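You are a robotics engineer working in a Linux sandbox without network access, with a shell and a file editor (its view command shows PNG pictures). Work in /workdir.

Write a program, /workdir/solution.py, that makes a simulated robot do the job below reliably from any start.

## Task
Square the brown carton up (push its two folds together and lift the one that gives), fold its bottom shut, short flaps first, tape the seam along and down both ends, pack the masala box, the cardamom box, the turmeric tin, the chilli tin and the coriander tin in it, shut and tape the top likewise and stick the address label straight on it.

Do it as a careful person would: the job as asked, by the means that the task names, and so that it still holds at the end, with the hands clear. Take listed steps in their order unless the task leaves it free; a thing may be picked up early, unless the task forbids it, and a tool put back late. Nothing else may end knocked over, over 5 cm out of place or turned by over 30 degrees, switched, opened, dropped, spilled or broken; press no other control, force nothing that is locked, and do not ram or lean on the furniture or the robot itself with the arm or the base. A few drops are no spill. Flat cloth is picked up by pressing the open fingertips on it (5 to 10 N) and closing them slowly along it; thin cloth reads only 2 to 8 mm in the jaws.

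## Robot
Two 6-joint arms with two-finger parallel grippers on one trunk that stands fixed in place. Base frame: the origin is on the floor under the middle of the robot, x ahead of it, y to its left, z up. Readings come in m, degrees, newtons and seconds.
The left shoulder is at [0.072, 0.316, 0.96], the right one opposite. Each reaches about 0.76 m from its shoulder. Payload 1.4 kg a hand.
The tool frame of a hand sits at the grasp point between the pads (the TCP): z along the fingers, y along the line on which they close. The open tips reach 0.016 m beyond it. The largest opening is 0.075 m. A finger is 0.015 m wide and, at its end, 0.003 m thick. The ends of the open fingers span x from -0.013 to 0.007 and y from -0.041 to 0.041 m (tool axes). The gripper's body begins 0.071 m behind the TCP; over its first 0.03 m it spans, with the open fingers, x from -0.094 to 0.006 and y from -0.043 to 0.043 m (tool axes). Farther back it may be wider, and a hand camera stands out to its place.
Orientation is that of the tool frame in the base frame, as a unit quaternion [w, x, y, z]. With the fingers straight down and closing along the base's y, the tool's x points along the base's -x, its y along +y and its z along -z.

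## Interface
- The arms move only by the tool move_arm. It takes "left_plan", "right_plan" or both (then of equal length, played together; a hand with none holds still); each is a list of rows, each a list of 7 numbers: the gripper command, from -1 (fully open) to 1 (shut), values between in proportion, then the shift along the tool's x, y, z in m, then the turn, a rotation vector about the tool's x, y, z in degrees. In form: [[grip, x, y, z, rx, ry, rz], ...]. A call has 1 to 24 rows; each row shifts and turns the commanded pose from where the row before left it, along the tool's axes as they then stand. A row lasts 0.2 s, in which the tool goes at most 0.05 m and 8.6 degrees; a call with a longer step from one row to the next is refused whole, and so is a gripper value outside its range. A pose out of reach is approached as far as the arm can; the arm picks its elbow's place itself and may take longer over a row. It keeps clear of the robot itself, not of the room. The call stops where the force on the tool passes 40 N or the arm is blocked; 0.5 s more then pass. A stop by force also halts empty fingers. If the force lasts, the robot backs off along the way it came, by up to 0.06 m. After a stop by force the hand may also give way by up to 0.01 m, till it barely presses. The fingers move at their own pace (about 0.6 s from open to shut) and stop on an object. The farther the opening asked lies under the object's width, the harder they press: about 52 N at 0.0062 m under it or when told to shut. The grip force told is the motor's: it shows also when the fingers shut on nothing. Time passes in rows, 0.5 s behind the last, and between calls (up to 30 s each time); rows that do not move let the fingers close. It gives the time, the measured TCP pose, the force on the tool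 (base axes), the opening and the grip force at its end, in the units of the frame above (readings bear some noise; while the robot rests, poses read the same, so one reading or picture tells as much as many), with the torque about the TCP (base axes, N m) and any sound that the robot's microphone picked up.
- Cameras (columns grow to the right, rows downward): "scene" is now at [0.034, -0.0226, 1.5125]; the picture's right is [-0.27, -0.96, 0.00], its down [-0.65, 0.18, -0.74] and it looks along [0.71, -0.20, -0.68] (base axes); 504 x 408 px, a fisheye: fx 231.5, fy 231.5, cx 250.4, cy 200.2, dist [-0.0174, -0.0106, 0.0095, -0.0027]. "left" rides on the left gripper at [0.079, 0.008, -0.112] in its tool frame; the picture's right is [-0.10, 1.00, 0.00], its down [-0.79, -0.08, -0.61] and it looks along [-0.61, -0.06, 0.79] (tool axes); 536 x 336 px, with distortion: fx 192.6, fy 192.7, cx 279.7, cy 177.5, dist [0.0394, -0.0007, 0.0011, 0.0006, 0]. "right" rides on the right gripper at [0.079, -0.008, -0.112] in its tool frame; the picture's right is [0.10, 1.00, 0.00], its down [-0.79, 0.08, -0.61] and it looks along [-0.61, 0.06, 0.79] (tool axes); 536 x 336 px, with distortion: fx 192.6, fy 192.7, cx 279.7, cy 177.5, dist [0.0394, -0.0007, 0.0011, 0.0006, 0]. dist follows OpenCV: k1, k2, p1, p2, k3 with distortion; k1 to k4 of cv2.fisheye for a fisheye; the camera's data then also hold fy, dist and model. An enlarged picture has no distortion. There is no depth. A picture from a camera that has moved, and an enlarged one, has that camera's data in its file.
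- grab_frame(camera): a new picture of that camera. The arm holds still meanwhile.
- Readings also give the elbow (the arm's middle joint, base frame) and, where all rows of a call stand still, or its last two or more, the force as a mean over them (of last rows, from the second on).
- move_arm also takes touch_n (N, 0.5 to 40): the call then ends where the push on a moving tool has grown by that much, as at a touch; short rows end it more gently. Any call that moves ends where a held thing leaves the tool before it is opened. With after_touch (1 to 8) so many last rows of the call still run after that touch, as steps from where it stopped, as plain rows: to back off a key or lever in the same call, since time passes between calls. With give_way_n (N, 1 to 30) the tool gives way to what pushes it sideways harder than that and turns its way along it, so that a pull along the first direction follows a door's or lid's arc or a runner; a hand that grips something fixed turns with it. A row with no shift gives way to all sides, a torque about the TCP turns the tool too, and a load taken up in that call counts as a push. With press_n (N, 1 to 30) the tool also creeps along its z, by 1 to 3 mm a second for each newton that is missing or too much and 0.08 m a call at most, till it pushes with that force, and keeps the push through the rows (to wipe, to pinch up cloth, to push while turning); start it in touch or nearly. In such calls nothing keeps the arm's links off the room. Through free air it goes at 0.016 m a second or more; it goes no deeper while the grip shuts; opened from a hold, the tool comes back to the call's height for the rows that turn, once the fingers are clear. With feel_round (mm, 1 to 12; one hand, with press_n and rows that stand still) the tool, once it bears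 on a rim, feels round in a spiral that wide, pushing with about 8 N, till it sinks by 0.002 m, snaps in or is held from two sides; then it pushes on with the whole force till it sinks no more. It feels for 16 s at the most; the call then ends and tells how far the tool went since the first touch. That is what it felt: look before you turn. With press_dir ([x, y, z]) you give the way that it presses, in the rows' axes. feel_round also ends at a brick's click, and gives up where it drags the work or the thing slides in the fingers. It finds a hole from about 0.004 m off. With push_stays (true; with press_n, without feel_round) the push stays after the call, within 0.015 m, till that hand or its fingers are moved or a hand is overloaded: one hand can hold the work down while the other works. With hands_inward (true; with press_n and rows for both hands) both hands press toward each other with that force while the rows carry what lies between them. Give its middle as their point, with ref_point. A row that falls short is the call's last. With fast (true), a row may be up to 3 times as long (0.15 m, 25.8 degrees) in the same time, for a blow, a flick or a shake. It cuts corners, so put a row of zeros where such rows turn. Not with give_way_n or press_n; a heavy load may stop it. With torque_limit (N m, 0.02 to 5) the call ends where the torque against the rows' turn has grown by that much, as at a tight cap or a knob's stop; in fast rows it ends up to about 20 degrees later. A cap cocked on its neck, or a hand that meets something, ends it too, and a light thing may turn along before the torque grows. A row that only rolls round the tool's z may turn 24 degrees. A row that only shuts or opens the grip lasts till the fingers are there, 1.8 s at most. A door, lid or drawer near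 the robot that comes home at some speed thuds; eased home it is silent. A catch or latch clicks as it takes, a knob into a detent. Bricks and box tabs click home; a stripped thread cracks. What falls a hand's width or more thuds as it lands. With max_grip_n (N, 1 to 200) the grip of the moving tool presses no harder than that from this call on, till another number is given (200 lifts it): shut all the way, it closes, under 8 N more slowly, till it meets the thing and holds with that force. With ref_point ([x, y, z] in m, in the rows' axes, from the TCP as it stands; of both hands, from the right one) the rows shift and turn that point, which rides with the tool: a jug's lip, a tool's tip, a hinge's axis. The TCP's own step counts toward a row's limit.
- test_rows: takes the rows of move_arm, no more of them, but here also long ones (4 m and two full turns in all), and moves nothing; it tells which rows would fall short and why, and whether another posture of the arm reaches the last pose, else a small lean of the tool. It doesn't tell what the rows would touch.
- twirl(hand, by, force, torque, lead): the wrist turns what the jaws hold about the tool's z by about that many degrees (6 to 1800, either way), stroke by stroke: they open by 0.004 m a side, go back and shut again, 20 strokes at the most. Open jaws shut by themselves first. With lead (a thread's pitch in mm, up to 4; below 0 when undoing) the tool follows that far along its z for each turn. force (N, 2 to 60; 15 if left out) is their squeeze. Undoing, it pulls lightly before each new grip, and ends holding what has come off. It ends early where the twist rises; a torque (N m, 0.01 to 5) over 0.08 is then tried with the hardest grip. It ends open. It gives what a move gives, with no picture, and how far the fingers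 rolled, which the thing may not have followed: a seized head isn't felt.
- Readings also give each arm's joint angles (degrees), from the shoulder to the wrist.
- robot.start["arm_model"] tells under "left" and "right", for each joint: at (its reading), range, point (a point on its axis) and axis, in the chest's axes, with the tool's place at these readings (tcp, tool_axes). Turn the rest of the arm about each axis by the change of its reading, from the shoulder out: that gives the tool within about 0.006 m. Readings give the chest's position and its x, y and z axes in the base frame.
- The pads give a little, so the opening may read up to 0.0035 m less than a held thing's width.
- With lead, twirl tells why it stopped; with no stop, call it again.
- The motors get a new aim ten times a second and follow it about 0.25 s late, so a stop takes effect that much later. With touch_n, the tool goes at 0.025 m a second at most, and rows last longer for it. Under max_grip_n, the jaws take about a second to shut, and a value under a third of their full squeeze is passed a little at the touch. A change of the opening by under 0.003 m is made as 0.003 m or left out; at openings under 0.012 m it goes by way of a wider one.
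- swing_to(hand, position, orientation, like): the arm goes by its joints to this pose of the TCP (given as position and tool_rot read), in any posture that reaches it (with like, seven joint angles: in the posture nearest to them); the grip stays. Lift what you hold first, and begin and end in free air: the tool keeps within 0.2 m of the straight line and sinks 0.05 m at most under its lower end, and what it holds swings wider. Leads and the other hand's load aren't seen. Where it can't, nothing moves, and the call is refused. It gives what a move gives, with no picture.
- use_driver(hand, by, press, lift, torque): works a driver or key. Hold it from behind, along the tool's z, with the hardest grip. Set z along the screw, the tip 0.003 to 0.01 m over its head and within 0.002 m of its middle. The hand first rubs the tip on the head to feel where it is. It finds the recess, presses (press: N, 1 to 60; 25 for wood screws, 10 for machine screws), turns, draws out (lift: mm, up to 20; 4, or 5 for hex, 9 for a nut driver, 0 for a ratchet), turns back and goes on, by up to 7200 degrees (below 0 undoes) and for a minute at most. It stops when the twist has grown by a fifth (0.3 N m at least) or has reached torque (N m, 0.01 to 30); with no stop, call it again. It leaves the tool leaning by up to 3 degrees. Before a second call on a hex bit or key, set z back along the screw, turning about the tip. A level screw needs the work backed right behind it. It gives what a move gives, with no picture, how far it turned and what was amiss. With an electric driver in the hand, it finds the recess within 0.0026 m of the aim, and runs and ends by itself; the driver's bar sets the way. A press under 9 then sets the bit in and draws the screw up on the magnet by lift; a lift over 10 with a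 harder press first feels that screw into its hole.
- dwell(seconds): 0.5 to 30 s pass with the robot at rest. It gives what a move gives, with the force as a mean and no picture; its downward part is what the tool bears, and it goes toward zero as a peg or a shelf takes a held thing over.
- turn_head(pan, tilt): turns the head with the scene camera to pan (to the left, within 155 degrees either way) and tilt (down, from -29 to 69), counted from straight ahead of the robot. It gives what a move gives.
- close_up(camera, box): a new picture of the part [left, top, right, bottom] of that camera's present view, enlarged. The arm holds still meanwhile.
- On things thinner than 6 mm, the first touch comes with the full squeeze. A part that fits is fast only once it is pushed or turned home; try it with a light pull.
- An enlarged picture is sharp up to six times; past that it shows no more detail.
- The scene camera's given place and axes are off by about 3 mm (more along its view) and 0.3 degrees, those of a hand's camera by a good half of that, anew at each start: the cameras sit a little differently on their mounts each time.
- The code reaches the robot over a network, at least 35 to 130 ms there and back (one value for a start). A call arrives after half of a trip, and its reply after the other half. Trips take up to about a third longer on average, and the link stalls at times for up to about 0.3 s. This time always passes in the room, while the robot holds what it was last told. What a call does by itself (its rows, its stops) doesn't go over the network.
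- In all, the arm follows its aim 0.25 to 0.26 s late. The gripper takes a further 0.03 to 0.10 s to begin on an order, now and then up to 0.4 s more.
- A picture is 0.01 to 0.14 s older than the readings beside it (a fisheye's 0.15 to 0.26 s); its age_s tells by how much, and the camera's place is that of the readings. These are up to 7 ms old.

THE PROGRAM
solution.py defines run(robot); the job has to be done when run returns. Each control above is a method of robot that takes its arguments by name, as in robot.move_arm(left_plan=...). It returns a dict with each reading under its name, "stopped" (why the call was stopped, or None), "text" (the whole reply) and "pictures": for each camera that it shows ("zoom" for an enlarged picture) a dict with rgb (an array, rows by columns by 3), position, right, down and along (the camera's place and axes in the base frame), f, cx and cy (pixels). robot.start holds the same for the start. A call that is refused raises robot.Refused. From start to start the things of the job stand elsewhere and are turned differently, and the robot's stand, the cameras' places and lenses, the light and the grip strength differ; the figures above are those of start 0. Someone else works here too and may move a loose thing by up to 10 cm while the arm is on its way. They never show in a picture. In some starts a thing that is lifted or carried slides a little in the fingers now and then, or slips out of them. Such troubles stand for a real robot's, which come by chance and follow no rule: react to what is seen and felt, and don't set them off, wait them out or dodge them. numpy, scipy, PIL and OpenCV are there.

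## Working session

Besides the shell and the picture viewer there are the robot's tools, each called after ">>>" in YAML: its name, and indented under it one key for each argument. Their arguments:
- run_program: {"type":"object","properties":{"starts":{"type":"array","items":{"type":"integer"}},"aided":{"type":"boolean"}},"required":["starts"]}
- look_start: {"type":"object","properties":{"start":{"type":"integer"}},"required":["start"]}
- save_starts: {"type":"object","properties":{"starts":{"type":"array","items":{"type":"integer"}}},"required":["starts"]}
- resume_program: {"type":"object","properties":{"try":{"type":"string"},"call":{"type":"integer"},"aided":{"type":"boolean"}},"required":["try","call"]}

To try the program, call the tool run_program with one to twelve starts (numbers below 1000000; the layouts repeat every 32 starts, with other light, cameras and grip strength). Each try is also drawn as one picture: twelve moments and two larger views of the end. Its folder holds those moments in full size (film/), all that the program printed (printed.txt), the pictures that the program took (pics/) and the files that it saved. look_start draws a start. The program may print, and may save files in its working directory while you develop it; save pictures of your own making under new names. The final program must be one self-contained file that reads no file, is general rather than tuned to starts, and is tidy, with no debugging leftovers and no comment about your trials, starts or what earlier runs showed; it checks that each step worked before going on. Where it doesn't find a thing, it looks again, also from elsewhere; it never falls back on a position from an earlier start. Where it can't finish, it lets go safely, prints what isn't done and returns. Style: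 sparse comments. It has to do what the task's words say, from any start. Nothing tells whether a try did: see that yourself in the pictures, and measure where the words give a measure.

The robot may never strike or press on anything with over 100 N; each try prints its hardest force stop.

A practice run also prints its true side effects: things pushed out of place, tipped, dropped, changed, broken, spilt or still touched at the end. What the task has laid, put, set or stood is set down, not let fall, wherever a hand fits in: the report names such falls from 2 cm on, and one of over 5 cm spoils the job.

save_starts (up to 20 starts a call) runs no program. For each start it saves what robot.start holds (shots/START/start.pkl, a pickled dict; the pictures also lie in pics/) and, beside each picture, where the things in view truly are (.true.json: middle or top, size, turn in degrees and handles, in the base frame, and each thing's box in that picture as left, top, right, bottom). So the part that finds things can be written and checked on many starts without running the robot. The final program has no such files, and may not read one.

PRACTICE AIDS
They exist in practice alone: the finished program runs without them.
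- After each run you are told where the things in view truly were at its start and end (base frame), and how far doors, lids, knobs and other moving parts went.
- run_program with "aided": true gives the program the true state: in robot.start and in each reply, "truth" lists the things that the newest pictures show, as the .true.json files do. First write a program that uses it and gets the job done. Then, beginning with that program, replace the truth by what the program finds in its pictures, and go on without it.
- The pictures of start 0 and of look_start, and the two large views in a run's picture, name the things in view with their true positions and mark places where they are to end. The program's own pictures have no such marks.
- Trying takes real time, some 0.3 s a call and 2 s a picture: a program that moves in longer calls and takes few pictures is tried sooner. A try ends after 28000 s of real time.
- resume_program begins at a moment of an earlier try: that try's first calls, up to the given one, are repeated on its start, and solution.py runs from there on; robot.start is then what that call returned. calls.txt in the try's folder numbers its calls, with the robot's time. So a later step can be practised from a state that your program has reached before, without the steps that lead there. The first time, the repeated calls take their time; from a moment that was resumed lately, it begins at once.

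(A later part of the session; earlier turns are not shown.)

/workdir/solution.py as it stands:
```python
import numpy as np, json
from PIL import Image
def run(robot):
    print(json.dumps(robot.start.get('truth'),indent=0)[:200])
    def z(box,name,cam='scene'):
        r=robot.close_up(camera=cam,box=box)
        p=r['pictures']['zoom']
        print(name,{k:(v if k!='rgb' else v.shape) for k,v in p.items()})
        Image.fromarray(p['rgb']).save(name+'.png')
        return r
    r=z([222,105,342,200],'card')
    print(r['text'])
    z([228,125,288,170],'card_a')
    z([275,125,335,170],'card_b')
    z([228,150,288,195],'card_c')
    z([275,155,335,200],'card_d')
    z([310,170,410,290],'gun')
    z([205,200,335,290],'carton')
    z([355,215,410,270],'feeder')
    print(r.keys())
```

>>> run_program:
  starts: [4]
  aided: true

```text
start 4: the program ran to its end; ended at 2 s after 8 calls; force stops 0; side effects: none; picture: runs/004_start4/film.png
truly, at the start (base frame, m): brown carton middle [0.415, 0.075, 0.742], turned -90.0 degrees; masala box middle [0.519, 0.409, 0.758], turned 13.0 degrees; brown carton inside top [0.37, 0.075, 0.818], turned -90.0 degrees; cardamom box middle [0.475, 0.239, 0.758], turned 13.0 degrees; turmeric tin middle [0.418, 0.329, 0.76], turned 102.0 degrees; chilli tin middle [0.416, 0.47, 0.76], turned 54.0 degrees; coriander tin middle [0.642, 0.329, 0.76], turned -43.0 degrees; address label middle [0.405, -0.43, 0.815], turned -90.0 degrees; label feeder middle [0.431, -0.43, 0.777], turned -90.0 degrees; red tape gun middle [0.438, -0.281, 0.769], turned 2.0 degrees; brown carton left bottom flap middle [0.33, 0.11, 0.748], turned to 0.0 degrees (shut 90.0, open 0.0); brown carton left wall middle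 [0.415, 0.11, 0.748], turned to 2.0 degrees (shut 90.0, open 0.0); brown carton front bottom flap middle [0.326, 0.075, 0.742], turned to 0.0 degrees (shut 90.0, open 0.0); brown carton left top flap middle [0.5, 0.11, 0.748], turned to 0.0 degrees (shut 90.0, open 0.0); brown carton front top flap middle [0.504, 0.075, 0.742], turned to 0.0 degrees (shut 90.0, open 0.0); brown carton right bottom flap middle [0.33, -0.11, 0.744], turned to -0.0 degrees (shut 90.0, open 0.0)
truly, at the end (base frame, m): brown carton middle [0.415, 0.075, 0.742], turned -90.0 degrees; masala box middle [0.519, 0.409, 0.758], turned 13.0 degrees; brown carton inside top [0.37, 0.075, 0.818], turned -90.0 degrees; cardamom box middle [0.475, 0.239, 0.758], turned 13.0 degrees; turmeric tin middle [0.418, 0.329, 0.76], turned 102.0 degrees; chilli tin middle [0.416, 0.47, 0.76], turned 54.0 degrees; coriander tin middle [0.642, 0.329, 0.76], turned -43.0 degrees; address label middle [0.405, -0.43, 0.815], turned -90.0 degrees; label feeder middle [0.431, -0.43, 0.777], turned -90.0 degrees; red tape gun middle [0.438, -0.281, 0.769], turned 2.0 degrees; brown carton left bottom flap middle [0.33, 0.11, 0.748], turned to 0.0 degrees (shut 90.0, open 0.0); brown carton left wall middle [0.415, 0.11, 0.748], turned to 2.0 degrees (shut 90.0, open 0.0); brown carton front bottom flap middle [0.326, 0.075, 0.742], turned to 0.0 degrees (shut 90.0, open 0.0); brown carton left top flap middle [0.5, 0.11, 0.748], turned to 0.0 degrees (shut 90.0, open 0.0); brown carton front top flap middle [0.504, 0.075, 0.742], turned to 0.0 degrees (shut 90.0, open 0.0); brown carton right bottom flap middle [0.33, -0.11, 0.744], turned to -0.0 degrees (shut 90.0, open 0.0)
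truly, parts that move: brown carton left bottom flap turns from 90 (shut) to 0 (open) degrees: 0 at the start, 0 to 0 on the way, 0 at the end; brown carton left wall turns from 90 (shut) to 0 (open) degrees: 2 at the start, 2 to 2 on the way, 2 at the end; brown carton front bottom flap turns from 90 (shut) to 0 (open) degrees: 0 at the start, 0 to 0 on the way, 0 at the end; brown carton left top flap turns from 90 (shut) to 0 (open) degrees: 0 at the start, 0 to 0 on the way, 0 at the end; brown carton front top flap turns from 90 (shut) to 0 (open) degrees: 0 at the start, 0 to 0 on the way, 0 at the end; brown carton right bottom flap turns from 90 (shut) to 0 (open) degrees: -0 at the start, -0 to -0 on the way, -0 at the end
[
{
"name": "brown carton",
"centre": [
0.415,
0.075,
0.742
],
"size": [
0.22,
0.101,
0.004
],
"yaw": -90.0,
"tilt": 0,
"foot_top_z": [
0.74,
0.743
]
},
{
"name": "masala box",
"centre": [
0.519,
0.40
card {'position': array([0.0275, 0.0123, 1.4987]), 'right': array([ 0.1637, -0.9865,  0.    ]), 'down': array([-0.7837, -0.1301, -0.6074]), 'along': array([ 0.5992,  0.0995, -0.7944]), 'f': 868.2, 'cx': 114.0, 'cy': 454.8, 'age_s': 0.18, 'rgb': (504, 504, 3)}
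3.75 times; it has an f, cx and cy of its own
card_a {'position': array([0.0275, 0.0123, 1.4987]), 'right': array([ 0.1638, -0.9865,  0.    ]), 'down': array([-0.7837, -0.1301, -0.6074]), 'along': array([ 0.5992,  0.0995, -0.7944]), 'f': 1856.2, 'cx': 187.1, 'cy': 690.1, 'age_s': 0.18, 'rgb': (504, 504, 3)}
card_b {'position': array([0.0275, 0.0123, 1.4987]), 'right': array([ 0.1638, -0.9865,  0.    ]), 'down': array([-0.7837, -0.1301, -0.6074]), 'along': array([ 0.5992,  0.0995, -0.7944]), 'f': 1721.0, 'cx': -184.7, 'cy': 671.5, 'age_s': 0.194, 'rgb': (504, 504, 3)}
card_c {'position': array([0.0275, 0.0123, 1.4987]), 'right': array([ 0.1637, -0.9865,  0.    ]), 'down': array([-0.7837, -0.1301, -0.6074]), 'along': array([ 0.5992,  0.0995, -0.7944]), 'f': 1880.2, 'cx': 187.9, 'cy': 482.2, 'age_s': 0.175, 'rgb': (504, 504, 3)}
card_d {'position': array([0.0275, 0.0123, 1.4987]), 'right': array([ 0.1637, -0.9865,  0.    ]), 'down': array([-0.7837, -0.1301, -0.6074]), 'along': array([ 0.5992,  0.0995, -0.7944]), 'f': 1784.3, 'cx': -190.4, 'cy': 438.5, 'age_s': 0.175, 'rgb': (504, 504, 3)}
gun {'position': array([0.0275, 0.0123, 1.4987]), 'right': array([ 0.1637, -0.9865,  0.    ]), 'down': array([-0.7837, -0.1301, -0.6074]), 'along': array([ 0.5992,  0.0995, -0.7944]), 'f': 756.3, 'cx': -189.2, 'cy': 120.6, 'age_s': 0.199, 'rgb': (504, 504, 3)}
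carton {'position': array([0.0275, 0.0123, 1.4987]), 'right': array([ 0.1637, -0.9865,  0.    ]), 'down': array([-0.7837, -0.1301, -0.6074]), 'along': array([ 0.5992,  0.0995, -0.7944]), 'f': 815.5, 'cx': 171.4, 'cy': 76.0, 'age_s': 0.19, 'rgb': (504, 504, 3)}
feeder {'position': array([0.0275, 0.0123, 1.4987]), 'right': array([ 0.1637, -0.9865,  0.    ]), 'down': array([-0.7837, -0.1301, -0.6074]), 'along': array([ 0.5992,  0.0995, -0.7944]), 'f': 1306.8, 'cx': -638.3, 'cy': -43.1, 'age_s': 0.2, 'rgb': (504, 504, 3)}
dict_keys(['stopped', 'text', '3.75 times; it has an f, cx and cy of its own', 'truth', 'pictures'])
```

```bash
cd /workdir/runs/004_start4; ls . *; cat calls.txt; cat > /workdir/mont.py <<'E'
import sys
from PIL import Image, ImageDraw
out=sys.argv[1]; n=int(sys.argv[2]); fs=sys.argv[3:]
ims=[Image.open(f).convert('RGB') for f in fs]
w=max(i.width for i in ims); h=max(i.height for i in ims)
W=Image.new('RGB',(w*n,h*((len(ims)+n-1)//n)))
for i,im in enumerate(ims):
    ImageDraw.Draw(im).text((3,3),fs[i].split('/')[-1],fill=(255,255,0))
    W.paste(im,(i%n*w,i//n*h))
W.save(out)
E
python3 /workdir/mont.py /tmp/a.png 2 card_a.png card_b.png card_c.png card_d.png;  python3 /workdir/mont.py /tmp/b.png 2 card.png gun.png carton.png feeder.png
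```

```text
calls.txt
card.png
card_a.png
card_b.png
card_c.png
card_d.png
carton.png
feeder.png
film.png
gun.png
printed.txt
solution.py

.:
calls.txt
card.png
card_a.png
card_b.png
card_c.png
card_d.png
carton.png
feeder.png
film
film.png
gun.png
pics
printed.txt
solution.py

film:
00_0s.png
01_0s.png
02_0s.png
03_0s.png
04_0s.png
05_0s.png
06_2s.png
07_2s.png
08_2s.png
09_2s.png
10_2s.png
11_2s.png

pics:
000_left.json
000_left.png
000_right.json
000_right.png
000_scene.json
000_scene.png
001_zoom.json
001_zoom.png
002_zoom.json
002_zoom.png
003_zoom.json
003_zoom.png
004_zoom.json
004_zoom.png
005_zoom.json
005_zoom.png
006_zoom.json
006_zoom.png
007_zoom.json
007_zoom.png
008_zoom.json
008_zoom.png
1 0.1 s close_up
2 0.4 s close_up
3 0.7 s close_up
4 0.9 s close_up
5 1.2 s close_up
6 1.5 s close_up
7 1.8 s close_up
8 2.1 s close_up
```

View /tmp/a.png

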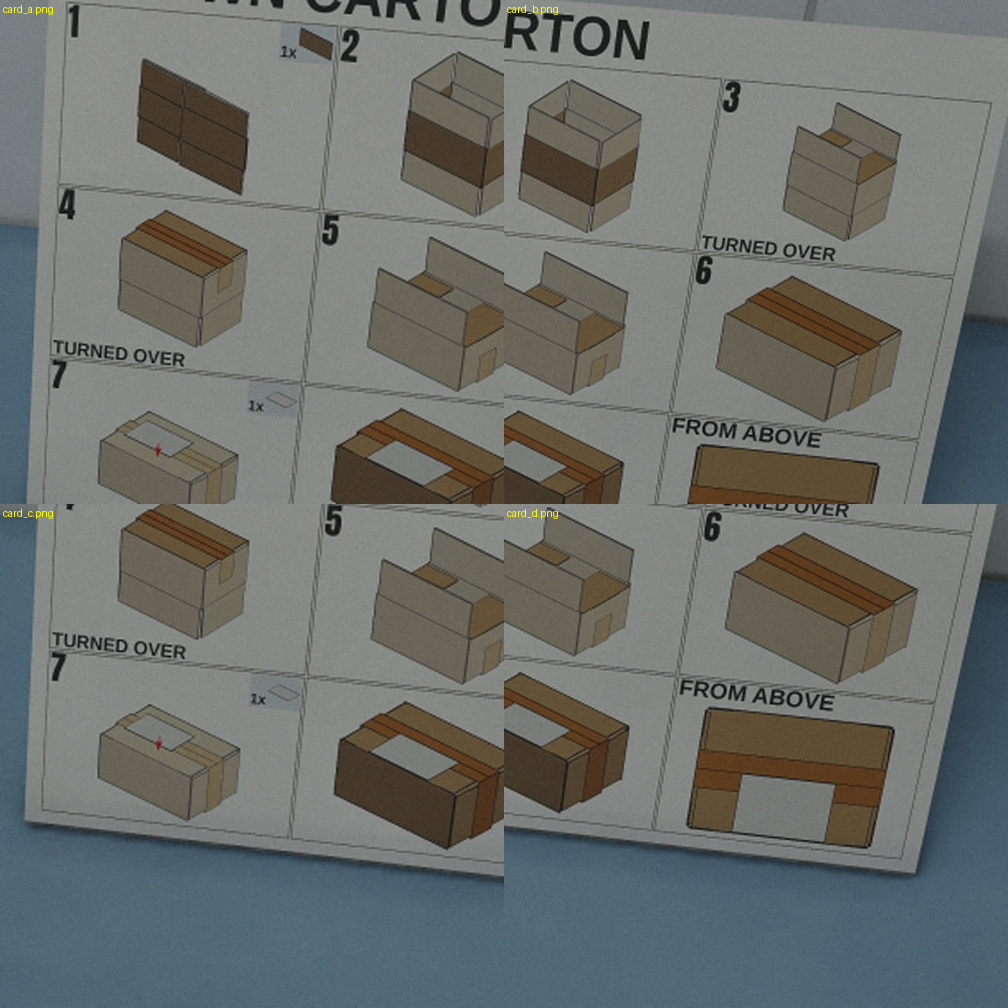

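View /tmp/b.png

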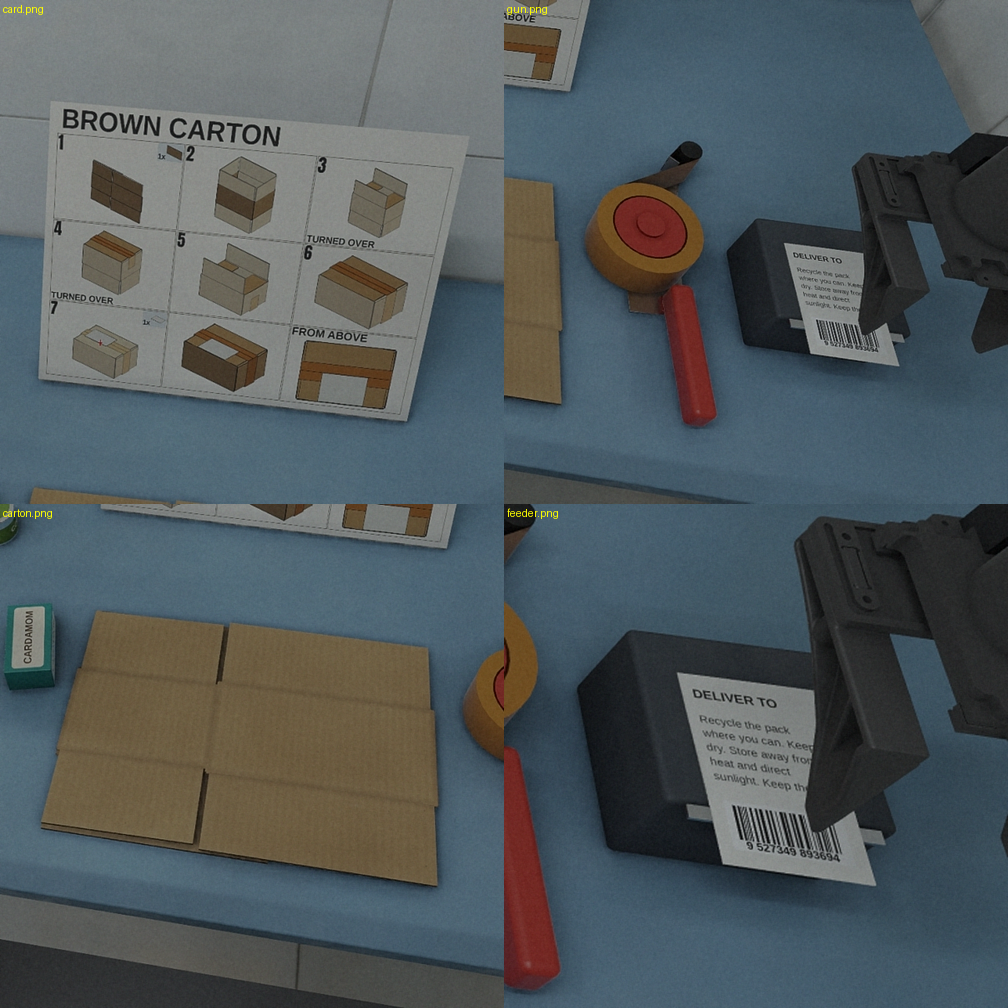

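View /workdir/runs/004_start4/film.png

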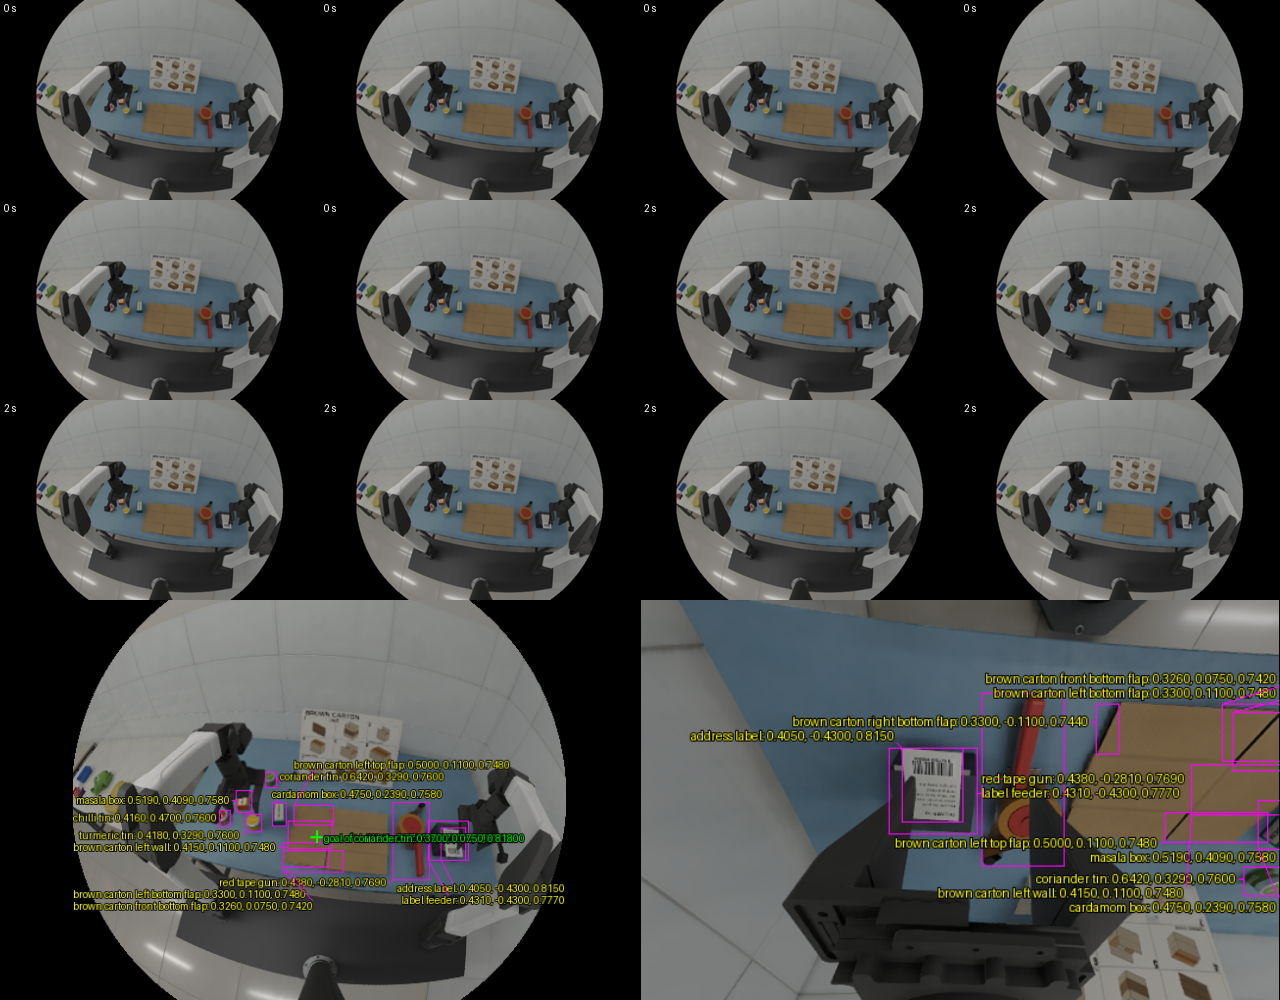

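```bash
mkdir -p /workdir/dev; cd /workdir/dev; cat > kin.py <<'E'
import numpy as np, pickle
from scipy.spatial.transform import Rotation as Rot
s=pickle.load(open('/workdir/shots/4/start.pkl','rb'))
class Chain:
    def __init__(s,m,chest):
        idx=[0,1,3,4,5,6]
        s.at=np.radians(np.array(m['at'])[idx]); s.rng=np.radians(np.array(m['range'])[idx])
        s.pt=np.array(m['point'])[idx]+chest; s.ax=np.array(m['axis'])[idx]; s.ax/=np.linalg.norm(s.ax,axis=1)[:,None]
        s.tcp=np.array(m['tcp'])+chest; s.R=np.array(m['tool_axes']).T
    def fk(s,q):
        R=np.eye(3); t=np.zeros(3); P=[];A=[]
        for i in range(6):
            P.append(R@s.pt[i]+t); A.append(R@s.ax[i])
            r=Rot.from_rotvec(s.ax[i]*(q[i]-s.at[i])).as_matrix()
            t=t+R@(s.pt[i]-r@s.pt[i]); R=R@r
        return R@s.tcp+t,R@s.R,np.array(P),np.array(A)
if __name__=='__main__':
  np.set_printoptions(precision=4,suppress=True)
  for n in [4,5,1]:
    s=pickle.load(open(f'/workdir/shots/{n}/start.pkl','rb'))
    for h in ['left','right']:
        c=Chain(s['arm_model'][h],np.array(s['chest position']))
        p,R,P,A=c.fk(np.radians([0,0,90,0,90,0]))
        if n==4: print(h,p,R,P,A,sep='\n')
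        else: print(h,p,R[:,2],P[3],P[5])
E
python3 kin.py
```

```text
left
[0.5651 0.3    1.2403]
[[ 0.0002 -0.      1.    ]
 [ 0.      1.      0.    ]
 [-1.      0.      0.0001]]
[[0.0599 0.3001 0.9193]
 [0.0799 0.3    0.9602]
 [0.0799 0.3001 1.2242]
 [0.3249 0.3    1.2842]
 [0.3988 0.3001 1.3238]
 [0.4342 0.3    1.2842]]
[[ 0.      0.     -1.    ]
 [ 0.      1.      0.    ]
 [ 0.      1.      0.    ]
 [ 0.      1.     -0.    ]
 [-0.0001  0.      1.    ]
 [-1.     -0.     -0.0001]]
right
[ 0.5652 -0.2999  1.2402]
[[ 0.0001 -0.      1.    ]
 [ 0.      1.      0.    ]
 [-1.     -0.      0.0001]]
[[ 0.0599 -0.2999  0.9193]
 [ 0.0798 -0.2999  0.9602]
 [ 0.0799 -0.2998  1.2242]
 [ 0.3249 -0.2999  1.2842]
 [ 0.3988 -0.2999  1.3238]
 [ 0.4342 -0.2999  1.2842]]
[[ 0.      0.      1.    ]
 [-0.      1.      0.    ]
 [-0.      1.     -0.    ]
 [-0.      1.     -0.    ]
 [ 0.0001  0.     -1.    ]
 [ 1.      0.      0.0001]]
left [0.5654 0.2998 1.2399] [ 1. -0.  0.] [0.3251 0.2997 1.2839] [0.4344 0.2998 1.2839]
right [ 0.5654 -0.3002  1.2399] [ 1.     -0.     -0.0001] [ 0.3251 -0.3002  1.2839] [ 0.4344 -0.3002  1.2839]
left [0.5655 0.3001 1.24  ] [ 1.      0.     -0.0001] [0.3251 0.3001 1.284 ] [0.4344 0.3001 1.284 ]
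right [ 0.5654 -0.3     1.2401] [ 1.     -0.0001  0.    ] [ 0.3251 -0.2999  1.2841] [ 0.4344 -0.2999  1.2841]
```

```bash
cd /workdir/dev; cat > e1.py <<'E'
import numpy as np, json, time
from PIL import Image
from scipy.spatial.transform import Rotation as Rot
np.set_printoptions(precision=4,suppress=True,linewidth=200)
def pose(r,h):
    q=r[h+'_tool_rot']; return np.array(r[h+'_position']),Rot.from_quat([q[1],q[2],q[3],q[0]]).as_matrix()
def show(r,h,tag):
    p,R=pose(r,h); print(tag,r['t'],p,Rot.from_matrix(R@np.diag([-1,1,-1])).as_rotvec(degrees=True).round(2),r[h+'_contact_force'],r[h+'_finger_gap'],r['stopped'],list(r['pictures'].keys()) if 'pictures' in r else None)
def run(robot):
    show(robot.start,'right','start')
    t=time.time()
    for i in range(3):
        r=robot.move_arm(right_plan=[[-1,0,0,0,0,0,0]]); show(r,'right','zero')
    print(time.time()-t); print(r['text']); print(r.keys())
    for i in range(3):
        r=robot.move_arm(right_plan=[[-1,-0.03,0,0,0,0,0]]); show(r,'right','x+30')
    r=robot.move_arm(right_plan=[[-1,0,0,0,0,0,0]]*3); show(r,'right','zero')
    for i in range(4):
        r=robot.move_arm(right_plan=[[-1,0,0.002,0,0,0,0]]); show(r,'right','y+2')
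    for i in range(2):
        r=robot.move_arm(right_plan=[[-1,0,0.02,0,0,0,0]]*3); show(r,'right','y+60')
    for i in range(3):
        r=robot.move_arm(right_plan=[[-1,0,0,0.02,0,0,0]]); show(r,'right','z-20')
    for i in range(3):
        r=robot.move_arm(right_plan=[[-1,0,0,-0.002,0,0,0]]); show(r,'right','z+2')
    r=robot.move_arm(right_plan=[[-1,0,0,-0.02,0,0,0]]); show(r,'right','z+20')
    for i in range(3):
        r=robot.move_arm(right_plan=[[-1,0,0,0,0,0,5]]); show(r,'right','rz5')
    r=robot.dwell(seconds=1); show(r,'right','dwell'); print(r['text'])
    r=robot.test_rows(right_plan=[[-1,0,0,-0.3,0,0,0]]); print(r)
    r=robot.grab_frame(camera='right'); print(r['text'], r.keys())
    r=robot.turn_head(pan=0,tilt=60); print(r['text'],r.keys(),r['pictures'].keys())
    print([t['name'] for t in r['truth']])
    print(time.time()-t)
E
cp e1.py ../solution.py
```

```text
(no output)
```

>>> run_program:
  starts: [4]
  aided: true

```text
start 4: the program ran to its end; ended at 24 s after 27 calls; force stops 0; side effects: none; picture: runs/005_start4/film.png
truly, at the start (base frame, m): brown carton middle [0.415, 0.075, 0.742], turned -90.0 degrees; masala box middle [0.519, 0.409, 0.758], turned 13.0 degrees; brown carton inside top [0.37, 0.075, 0.818], turned -90.0 degrees; cardamom box middle [0.475, 0.239, 0.758], turned 13.0 degrees; turmeric tin middle [0.418, 0.329, 0.76], turned 102.0 degrees; chilli tin middle [0.416, 0.47, 0.76], turned 54.0 degrees; coriander tin middle [0.642, 0.329, 0.76], turned -43.0 degrees; address label middle [0.405, -0.43, 0.815], turned -90.0 degrees; label feeder middle [0.431, -0.43, 0.777], turned -90.0 degrees; red tape gun middle [0.438, -0.281, 0.769], turned 2.0 degrees; brown carton left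 bottom flap middle [0.33, 0.11, 0.748], turned to 0.0 degrees (shut 90.0, open 0.0); brown carton left wall middle [0.415, 0.11, 0.748], turned to 2.0 degrees (shut 90.0, open 0.0); brown carton front bottom flap middle [0.326, 0.075, 0.742], turned to 0.0 degrees (shut 90.0, open 0.0); brown carton left top flap middle [0.5, 0.11, 0.748], turned to 0.0 degrees (shut 90.0, open 0.0); brown carton front top flap middle [0.504, 0.075, 0.742], turned to 0.0 degrees (shut 90.0, open 0.0); brown carton right bottom flap middle [0.33, -0.11, 0.744], turned to -0.0 degrees (shut 90.0, open 0.0)
truly, at the end (base frame, m): brown carton middle [0.415, 0.075, 0.742], turned -90.0 degrees; masala box middle [0.519, 0.409, 0.758], turned 13.0 degrees; brown carton inside top [0.37, 0.075, 0.818], turned -90.0 degrees; cardamom box middle [0.475, 0.239, 0.758], turned 13.0 degrees; turmeric tin middle [0.418, 0.329, 0.76], turned 102.0 degrees; chilli tin middle [0.416, 0.47, 0.76], turned 54.0 degrees; coriander tin middle [0.642, 0.329, 0.76], turned -43.0 degrees; address label middle [0.405, -0.43, 0.815], turned -90.0 degrees; red tape gun middle [0.438, -0.281, 0.769], turned 2.0 degrees; label feeder middle [0.431, -0.43, 0.777], turned -90.0 degrees; brown carton right wall middle [0.415, -0.11, 0.744], turned to 2.0 degrees (shut 90.0, open 0.0); brown carton right bottom flap middle [0.33, -0.11, 0.744], turned to -0.0 degrees (shut 90.0, open 0.0); brown carton back wall middle [0.415, -0.075, 0.751], turned to 178.0 degrees (shut 90.0, open 0.0); brown carton right top flap middle [0.5, -0.11, 0.744], turned to -0.0 degrees (shut 90.0, open 0.0); brown carton back bottom flap middle [0.326, -0.075, 0.751], turned to 0.0 degrees (shut 90.0, open 0.0); brown carton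 back top flap middle [0.504, -0.075, 0.751], turned to 0.0 degrees (shut 90.0, open 0.0)
truly, parts that move: brown carton left bottom flap turns from 90 (shut) to 0 (open) degrees: 0 at the start, 0 to 0 on the way, 0 at the end; brown carton left wall turns from 90 (shut) to 0 (open) degrees: 2 at the start, 2 to 2 on the way, 2 at the end; brown carton front bottom flap turns from 90 (shut) to 0 (open) degrees: 0 at the start, 0 to 0 on the way, 0 at the end; brown carton left top flap turns from 90 (shut) to 0 (open) degrees: 0 at the start, 0 to 0 on the way, 0 at the end; brown carton front top flap turns from 90 (shut) to 0 (open) degrees: 0 at the start, 0 to 0 on the way, 0 at the end; brown carton right bottom flap turns from 90 (shut) to 0 (open) degrees: -0 at the start, -0 to -0 on the way, -0 at the end; brown carton right wall turns from 90 (shut) to 0 (open) degrees: 2 at the start, 2 to 2 on the way, 2 at the end; brown carton back wall turns from 90 (shut) to 0 (open) degrees: 178 at the start, 178 to 178 on the way, 178 at the end
: 'brown carton back wall', 'centre': [0.415, -0.075, 0.751], 'moves': 'turns', 'axis': [-1.0, 0.0, 0.0], 'pivot': [0.415, -0.185, 0.749], 'now': 178.0, 'shut_open': [90.0, 0.0]}, {'name': 'brown carton back bottom flap', 'centre': [0.326, -0.075, 0.751], 'handles': [[0.296, -0.111, 0.751]], 'moves': 'turns', 'axis': [0.0, -1.0, 0.0], 'pivot': [0.364, -0.075, 0.751], 'now': 0.0, 'shut_open': [90.0, 0.0]}, {'name': 'brown carton back top flap', 'centre': [0.504, -0.075, 0.751], 'handles': [[0.534, -0.075, 0.751]], 'moves': 'turns', 'axis': [0.0, 1.0, 0.0], 'pivot': [0.466, -0.075, 0.751], 'now': 0.0, 'shut_open': [90.0, 0.0]}, {'name': 'brown carton left bottom flap', 'centre': [0.33, 0.11, 0.748], 'handles': [[0.3, 0.086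, 0.749]], 'moves': 'turns', 'axis': [0.0, -1.0, 0.03], 'pivot': [0.368, 0.11, 0.748], 'now': 0.0, 'shut_open': [90.0, 0.0]}], 'pictures': {}}
taken dict_keys(['stopped', 'text', 'taken', 'truth', 'pictures'])
t: 23.8
left_position: [0.3293, 0.2769, 0.9853]
left_tool_rot: [-0.001, 0.004, 1.0, -0.003]
left_contact_force: [-1.0, 0.0, -0.6]
left_wrist_torque: [-0.01, -0.03, -0.01]
left_finger_gap: 0.075
left_gripper_force: 0.0
left_joint angles: [4.1, 9.2, 0.0, 93.5, 77.4, 89.6, 3.7]
left_elbow: [0.122, 0.2958, 1.2209]
right_position: [0.3945, -0.2563, 0.9424]
right_tool_rot: [-0.006, 0.131, 0.991, -0.002]
right_contact_force: [4.6, 1.3, 0.9]
right_wrist_torque: [-0.02, -0.02, 0.07]
right_finger_gap: 0.075
right_gripper_force: 0.1
right_joint angles: [4.9, 24.6, 0.0, 83.2, 72.9, 90.1, 20.0]
right_elbow: [0.1899, -0.2889, 1.2]
chest position: [-0.0001, 0.0001, 0.9602]
chest axes: [[1.0, 0.0, 0.0], [0.0, 1.0, 0.0], [0.0, 0.0, 1.0]]
head pan, tilt: [-0.1, 60.1] dict_keys(['stopped', 'text', 't', 'left_position', 'left_tool_rot', 'left_contact_force', 'left_wrist_torque', 'left_finger_gap', 'left_gripper_force', 'left_joint angles', 'left_elbow', 'right_position', 'right_tool_rot', 'right_contact_force', 'right_wrist_torque', 'right_finger_gap', 'right_gripper_force', 'right_joint angles', 'right_elbow', 'chest position', 'chest axes', 'head pan, tilt', 'truth', 'pictures']) dict_keys([])
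['brown carton', 'masala box', 'brown carton inside', 'cardamom box', 'turmeric tin', 'chilli tin', 'coriander tin', 'address label', 'red tape gun', 'label feeder', 'brown carton right wall', 'brown carton right bottom flap', 'brown carton back wall', 'brown carton right top flap', 'brown carton back bottom flap', 'brown carton back top flap']
19.17689275741577
```

```bash
cd /workdir; cat runs/005*/printed.txt | cut -c1-400; ls runs/005*/pics
```

```text
start 0.0 [ 0.3033 -0.3826  0.9792] [-0.34  0.57 -0.69] [0.2, -0.4, -0.9] 0.075 None ['scene', 'right', 'left']
zero 0.8 [ 0.3033 -0.3827  0.9792] [-0.34  0.57 -0.69] [-0.9, 0.1, 0.7] 0.075 None []
zero 1.7 [ 0.3033 -0.3827  0.9792] [-0.34  0.57 -0.69] [0.1, -0.8, 0.0] 0.075 None []
zero 2.5 [ 0.3033 -0.3827  0.9792] [-0.34  0.57 -0.69] [-0.2, 0.3, 0.0] 0.075 None []
1.7071342468261719
t: 2.5
left_position: [0.3293, 0.2769, 0.9853]
left_tool_rot: [-0.001, 0.004, 1.0, -0.003]
left_contact_force: [-0.5, -0.5, 0.2]
left_mean force: [-0.33, -0.05, -0.3]
left_wrist_torque: [-0.01, 0.01, 0.02]
left_finger_gap: 0.075
left_gripper_force: 0.1
left_joint angles: [4.1, 9.2, 0.0, 93.5, 77.4, 89.6, 3.7]
left_elbow: [0.122, 0.2958, 1.2209]
right_position: [0.3033, -0.3827, 0.9792]
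right_tool_rot: [-0.005, 0.006, 1.0, -0.003]
right_contact_force: [-0.2, 0.3, 0.0]
right_mean force: [-0.35, -0.13, -0.07]
right_wrist_torque: [-0.03, -0.02, 0.0]
right_finger_gap: 0.075
right_gripper_force: 0.2
right_joint angles: [-15.9, 6.3, 0.0, 98.3, 76.0, 90.5, -15.2]
right_elbow: [0.1071, -0.3131, 1.222]
right joints allow a turn about the tool's z of: [140.0, -100.0]
chest position: [-0.0001, 0.0001, 0.9602]
chest axes: [[1.0, 0.0, 0.0], [0.0, 1.0, 0.0], [0.0, 0.0, 1.0]]
head pan, tilt: [9.4, 52.6]
dict_keys(['stopped', 'text', 't', 'left_position', 'left_tool_rot', 'left_contact_force', 'left_mean force', 'left_wrist_torque', 'left_finger_gap', 'left_gripper_force', 'left_joint angles', 'left_elbow', 'right_position', 'right_tool_rot', 'right_contact_force', 'right_mean force', 'right_wrist_torque', 'right_finger_gap', 'right_gripper_force', 'right_joint angles', 'right_elbow', "right joint
x+30 3.3 [ 0.3319 -0.3836  0.979 ] [-0.46  0.23  0.  ] [-3.2, 0.0, -0.4] 0.075 None []
x+30 4.4 [ 0.3634 -0.3835  0.9788] [-0.46  0.   -0.11] [-3.5, 1.0, -2.1] 0.075 None []
x+30 5.2 [ 0.3942 -0.3847  0.9787] [-0.46 -0.34 -0.11] [-3.6, 0.9, -1.3] 0.075 None []
zero 6.5 [ 0.3922 -0.3843  0.9794] [-0.34  0.34 -0.23] [-4.6, 1.4, -2.1] 0.075 None []
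y+2 7.3 [ 0.3934 -0.3822  0.9797] [-0.34  0.34 -0.11] [-4.7, 0.5, -2.5] 0.075 None []
y+2 8.1 [ 0.3936 -0.3807  0.9798] [-0.34  0.34 -0.11] [-1.0, -1.3, 0.0] 0.075 None []
y+2 8.9 [ 0.3933 -0.378   0.9787] [-0.34  0.46 -0.11] [1.1, -0.8, 1.7] 0.075 None []
y+2 9.8 [ 0.3934 -0.3766  0.9787] [-0.34  0.46 -0.23] [2.5, -0.7, 1.2] 0.075 None []
y+60 11.0 [ 0.3924 -0.3172  0.9773] [-0.23  1.15  0.46] [4.6, -1.3, 1.3] 0.075 None []
y+60 12.2 [ 0.3939 -0.2558  0.9783] [-0.23  0.69  0.46] [-4.0, -0.7, -1.8] 0.075 None []
z-20 13.1 [ 0.3911 -0.2561  0.9587] [-0.34  1.49 -0.23] [1.8, -0.1, 1.3] 0.075 None []
z-20 13.9 [ 0.3896 -0.256   0.9387] [-0.34  1.6  -0.34] [2.1, 0.8, 0.8] 0.075 None []
z-20 14.8 [ 0.3892 -0.2564  0.9196] [-0.34  1.26 -0.34] [-0.4, -0.4, 1.2] 0.075 None []
z+2 15.6 [ 0.3924 -0.2568  0.919 ] [-0.23  0.69 -0.46] [-4.5, 0.3, -0.5] 0.075 None []
z+2 16.4 [ 0.394  -0.2562  0.921 ] [-0.11  0.34 -0.34] [-4.6, -0.4, -1.2] 0.075 None []
z+2 17.3 [ 0.395  -0.2557  0.9234] [-0.11  0.23 -0.34] [-4.8, -0.7, -1.0] 0.075 None []
z+20 18.1 [ 0.3962 -0.2554  0.9399] [-0.11  0.11 -0.23] [0.0, 0.3, -1.5] 0.075 None []
rz5 18.9 [ 0.3946 -0.2562  0.9415] [-0.23  0.69 -4.36] [-0.8, 0.2, -1.9] 0.075 None []
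rz5 19.8 [ 0.3943 -0.2552  0.9422] [-0.23  0.57 -9.4 ] [5.4, 0.0, 0.3] 0.075 None []
rz5 20.6 [ 0.3949 -0.2569  0.9424] [ -0.23   0.69 -14.36] [4.7, 0.1, 1.8] 0.075 None []
dwell 22.2 [ 0.3945 -0.2563  0.9424] [ -0.23   0.69 -15.06] [5.1, 0.3, 0.3] 0.075 None []
t: 22.2
left_position: [0.3293, 0.2769, 0.9853]
left_tool_rot: [-0.001, 0.004, 1.0, -0.003]
left_contact_force: [-0.8, 0.3, -0.4]
left_mean force: [-0.42, 0.18, -0.19]
left_wrist_torque: [0.03, -0.01, 0.0]
left_finger_gap: 0.075
left_gripper_force: 0.0
left_joint angles: [4.1, 9.2, 0.0, 93.5, 77.4, 89.6, 3.7]
left_elbow: [0.122, 0.2958, 1.2209]
right_position: [0.3945, -0.2563, 0.9424]
right_tool_rot: [-0.006, 0.131, 0.991, -0.002]
right_contact_force: [5.1, 0.3, 0.3]
right_mean force: [4.54, 0.6, 0.53]
right_wrist_torque: [0.02, -0.05, 0.04]
right_finger_gap: 0.075
right_gripper_force: 0.0
right_joint angles: [4.9, 24.6, 0.0, 83.2, 72.9, 90.1, 20.0]
right_elbow: [0.1899, -0.2889, 1.2]
chest position: [-0.0001, 0.0001, 0.9602]
chest axes: [[1.0, 0.0, 0.0], [0.0, 1.0, 0.0], [0.0, 0.0, 1.0]]
head pan, tilt: [9.4, 52.6]
{'stopped': None, 'text': 'right hand would fall short: row 1 (row 1: joint 4 at its end (1 is at the shoulder); short by 0.237 m and 0.0 degrees; no clear posture reaches the last pose from here)', 'right hand would fall short': 'row 1 (row 1: joint 4 at its end (1 is at the shoulder); short by 0.237 m and 0.0 degrees; no clear posture reaches the last pose from here)', 'truth': [{'name': 'brown 
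taken dict_keys(['stopped', 'text', 'taken', 'truth', 'pictures'])
t: 23.8
left_position: [0.3293, 0.2769, 0.9853]
left_tool_rot: [-0.001, 0.004, 1.0, -0.003]
left_contact_force: [-1.0, 0.0, -0.6]
left_wrist_torque: [-0.01, -0.03, -0.01]
left_finger_gap: 0.075
left_gripper_force: 0.0
left_joint angles: [4.1, 9.2, 0.0, 93.5, 77.4, 89.6, 3.7]
left_elbow: [0.122, 0.2958, 1.2209]
right_position: [0.3945, -0.2563, 0.9424]
right_tool_rot: [-0.006, 0.131, 0.991, -0.002]
right_contact_force: [4.6, 1.3, 0.9]
right_wrist_torque: [-0.02, -0.02, 0.07]
right_finger_gap: 0.075
right_gripper_force: 0.1
right_joint angles: [4.9, 24.6, 0.0, 83.2, 72.9, 90.1, 20.0]
right_elbow: [0.1899, -0.2889, 1.2]
chest position: [-0.0001, 0.0001, 0.9602]
chest axes: [[1.0, 0.0, 0.0], [0.0, 1.0, 0.0], [0.0, 0.0, 1.0]]
head pan, tilt: [-0.1, 60.1] dict_keys(['stopped', 'text', 't', 'left_position', 'left_tool_rot', 'left_contact_force', 'left_wrist_torque', 'left_finger_gap', 'left_gripper_force', 'left_joint angles', 'left_elbow', 'right_position', 'right_tool_rot', 'right_contact_force', 'right_wrist_torque', 'right_finger_gap', 'right_gripper_force', 'right_joint angles', 'right_elbow', 'chest position', 'che
['brown carton', 'masala box', 'brown carton inside', 'cardamom box', 'turmeric tin', 'chilli tin', 'coriander tin', 'address label', 'red tape gun', 'label feeder', 'brown carton right wall', 'brown carton right bottom flap', 'brown carton back wall', 'brown carton right top flap', 'brown carton back bottom flap', 'brown carton back top flap']
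19.17689275741577
000_left.json
000_left.png
000_right.json
000_right.png
000_scene.json
000_scene.png
030_right.json
030_right.png
```

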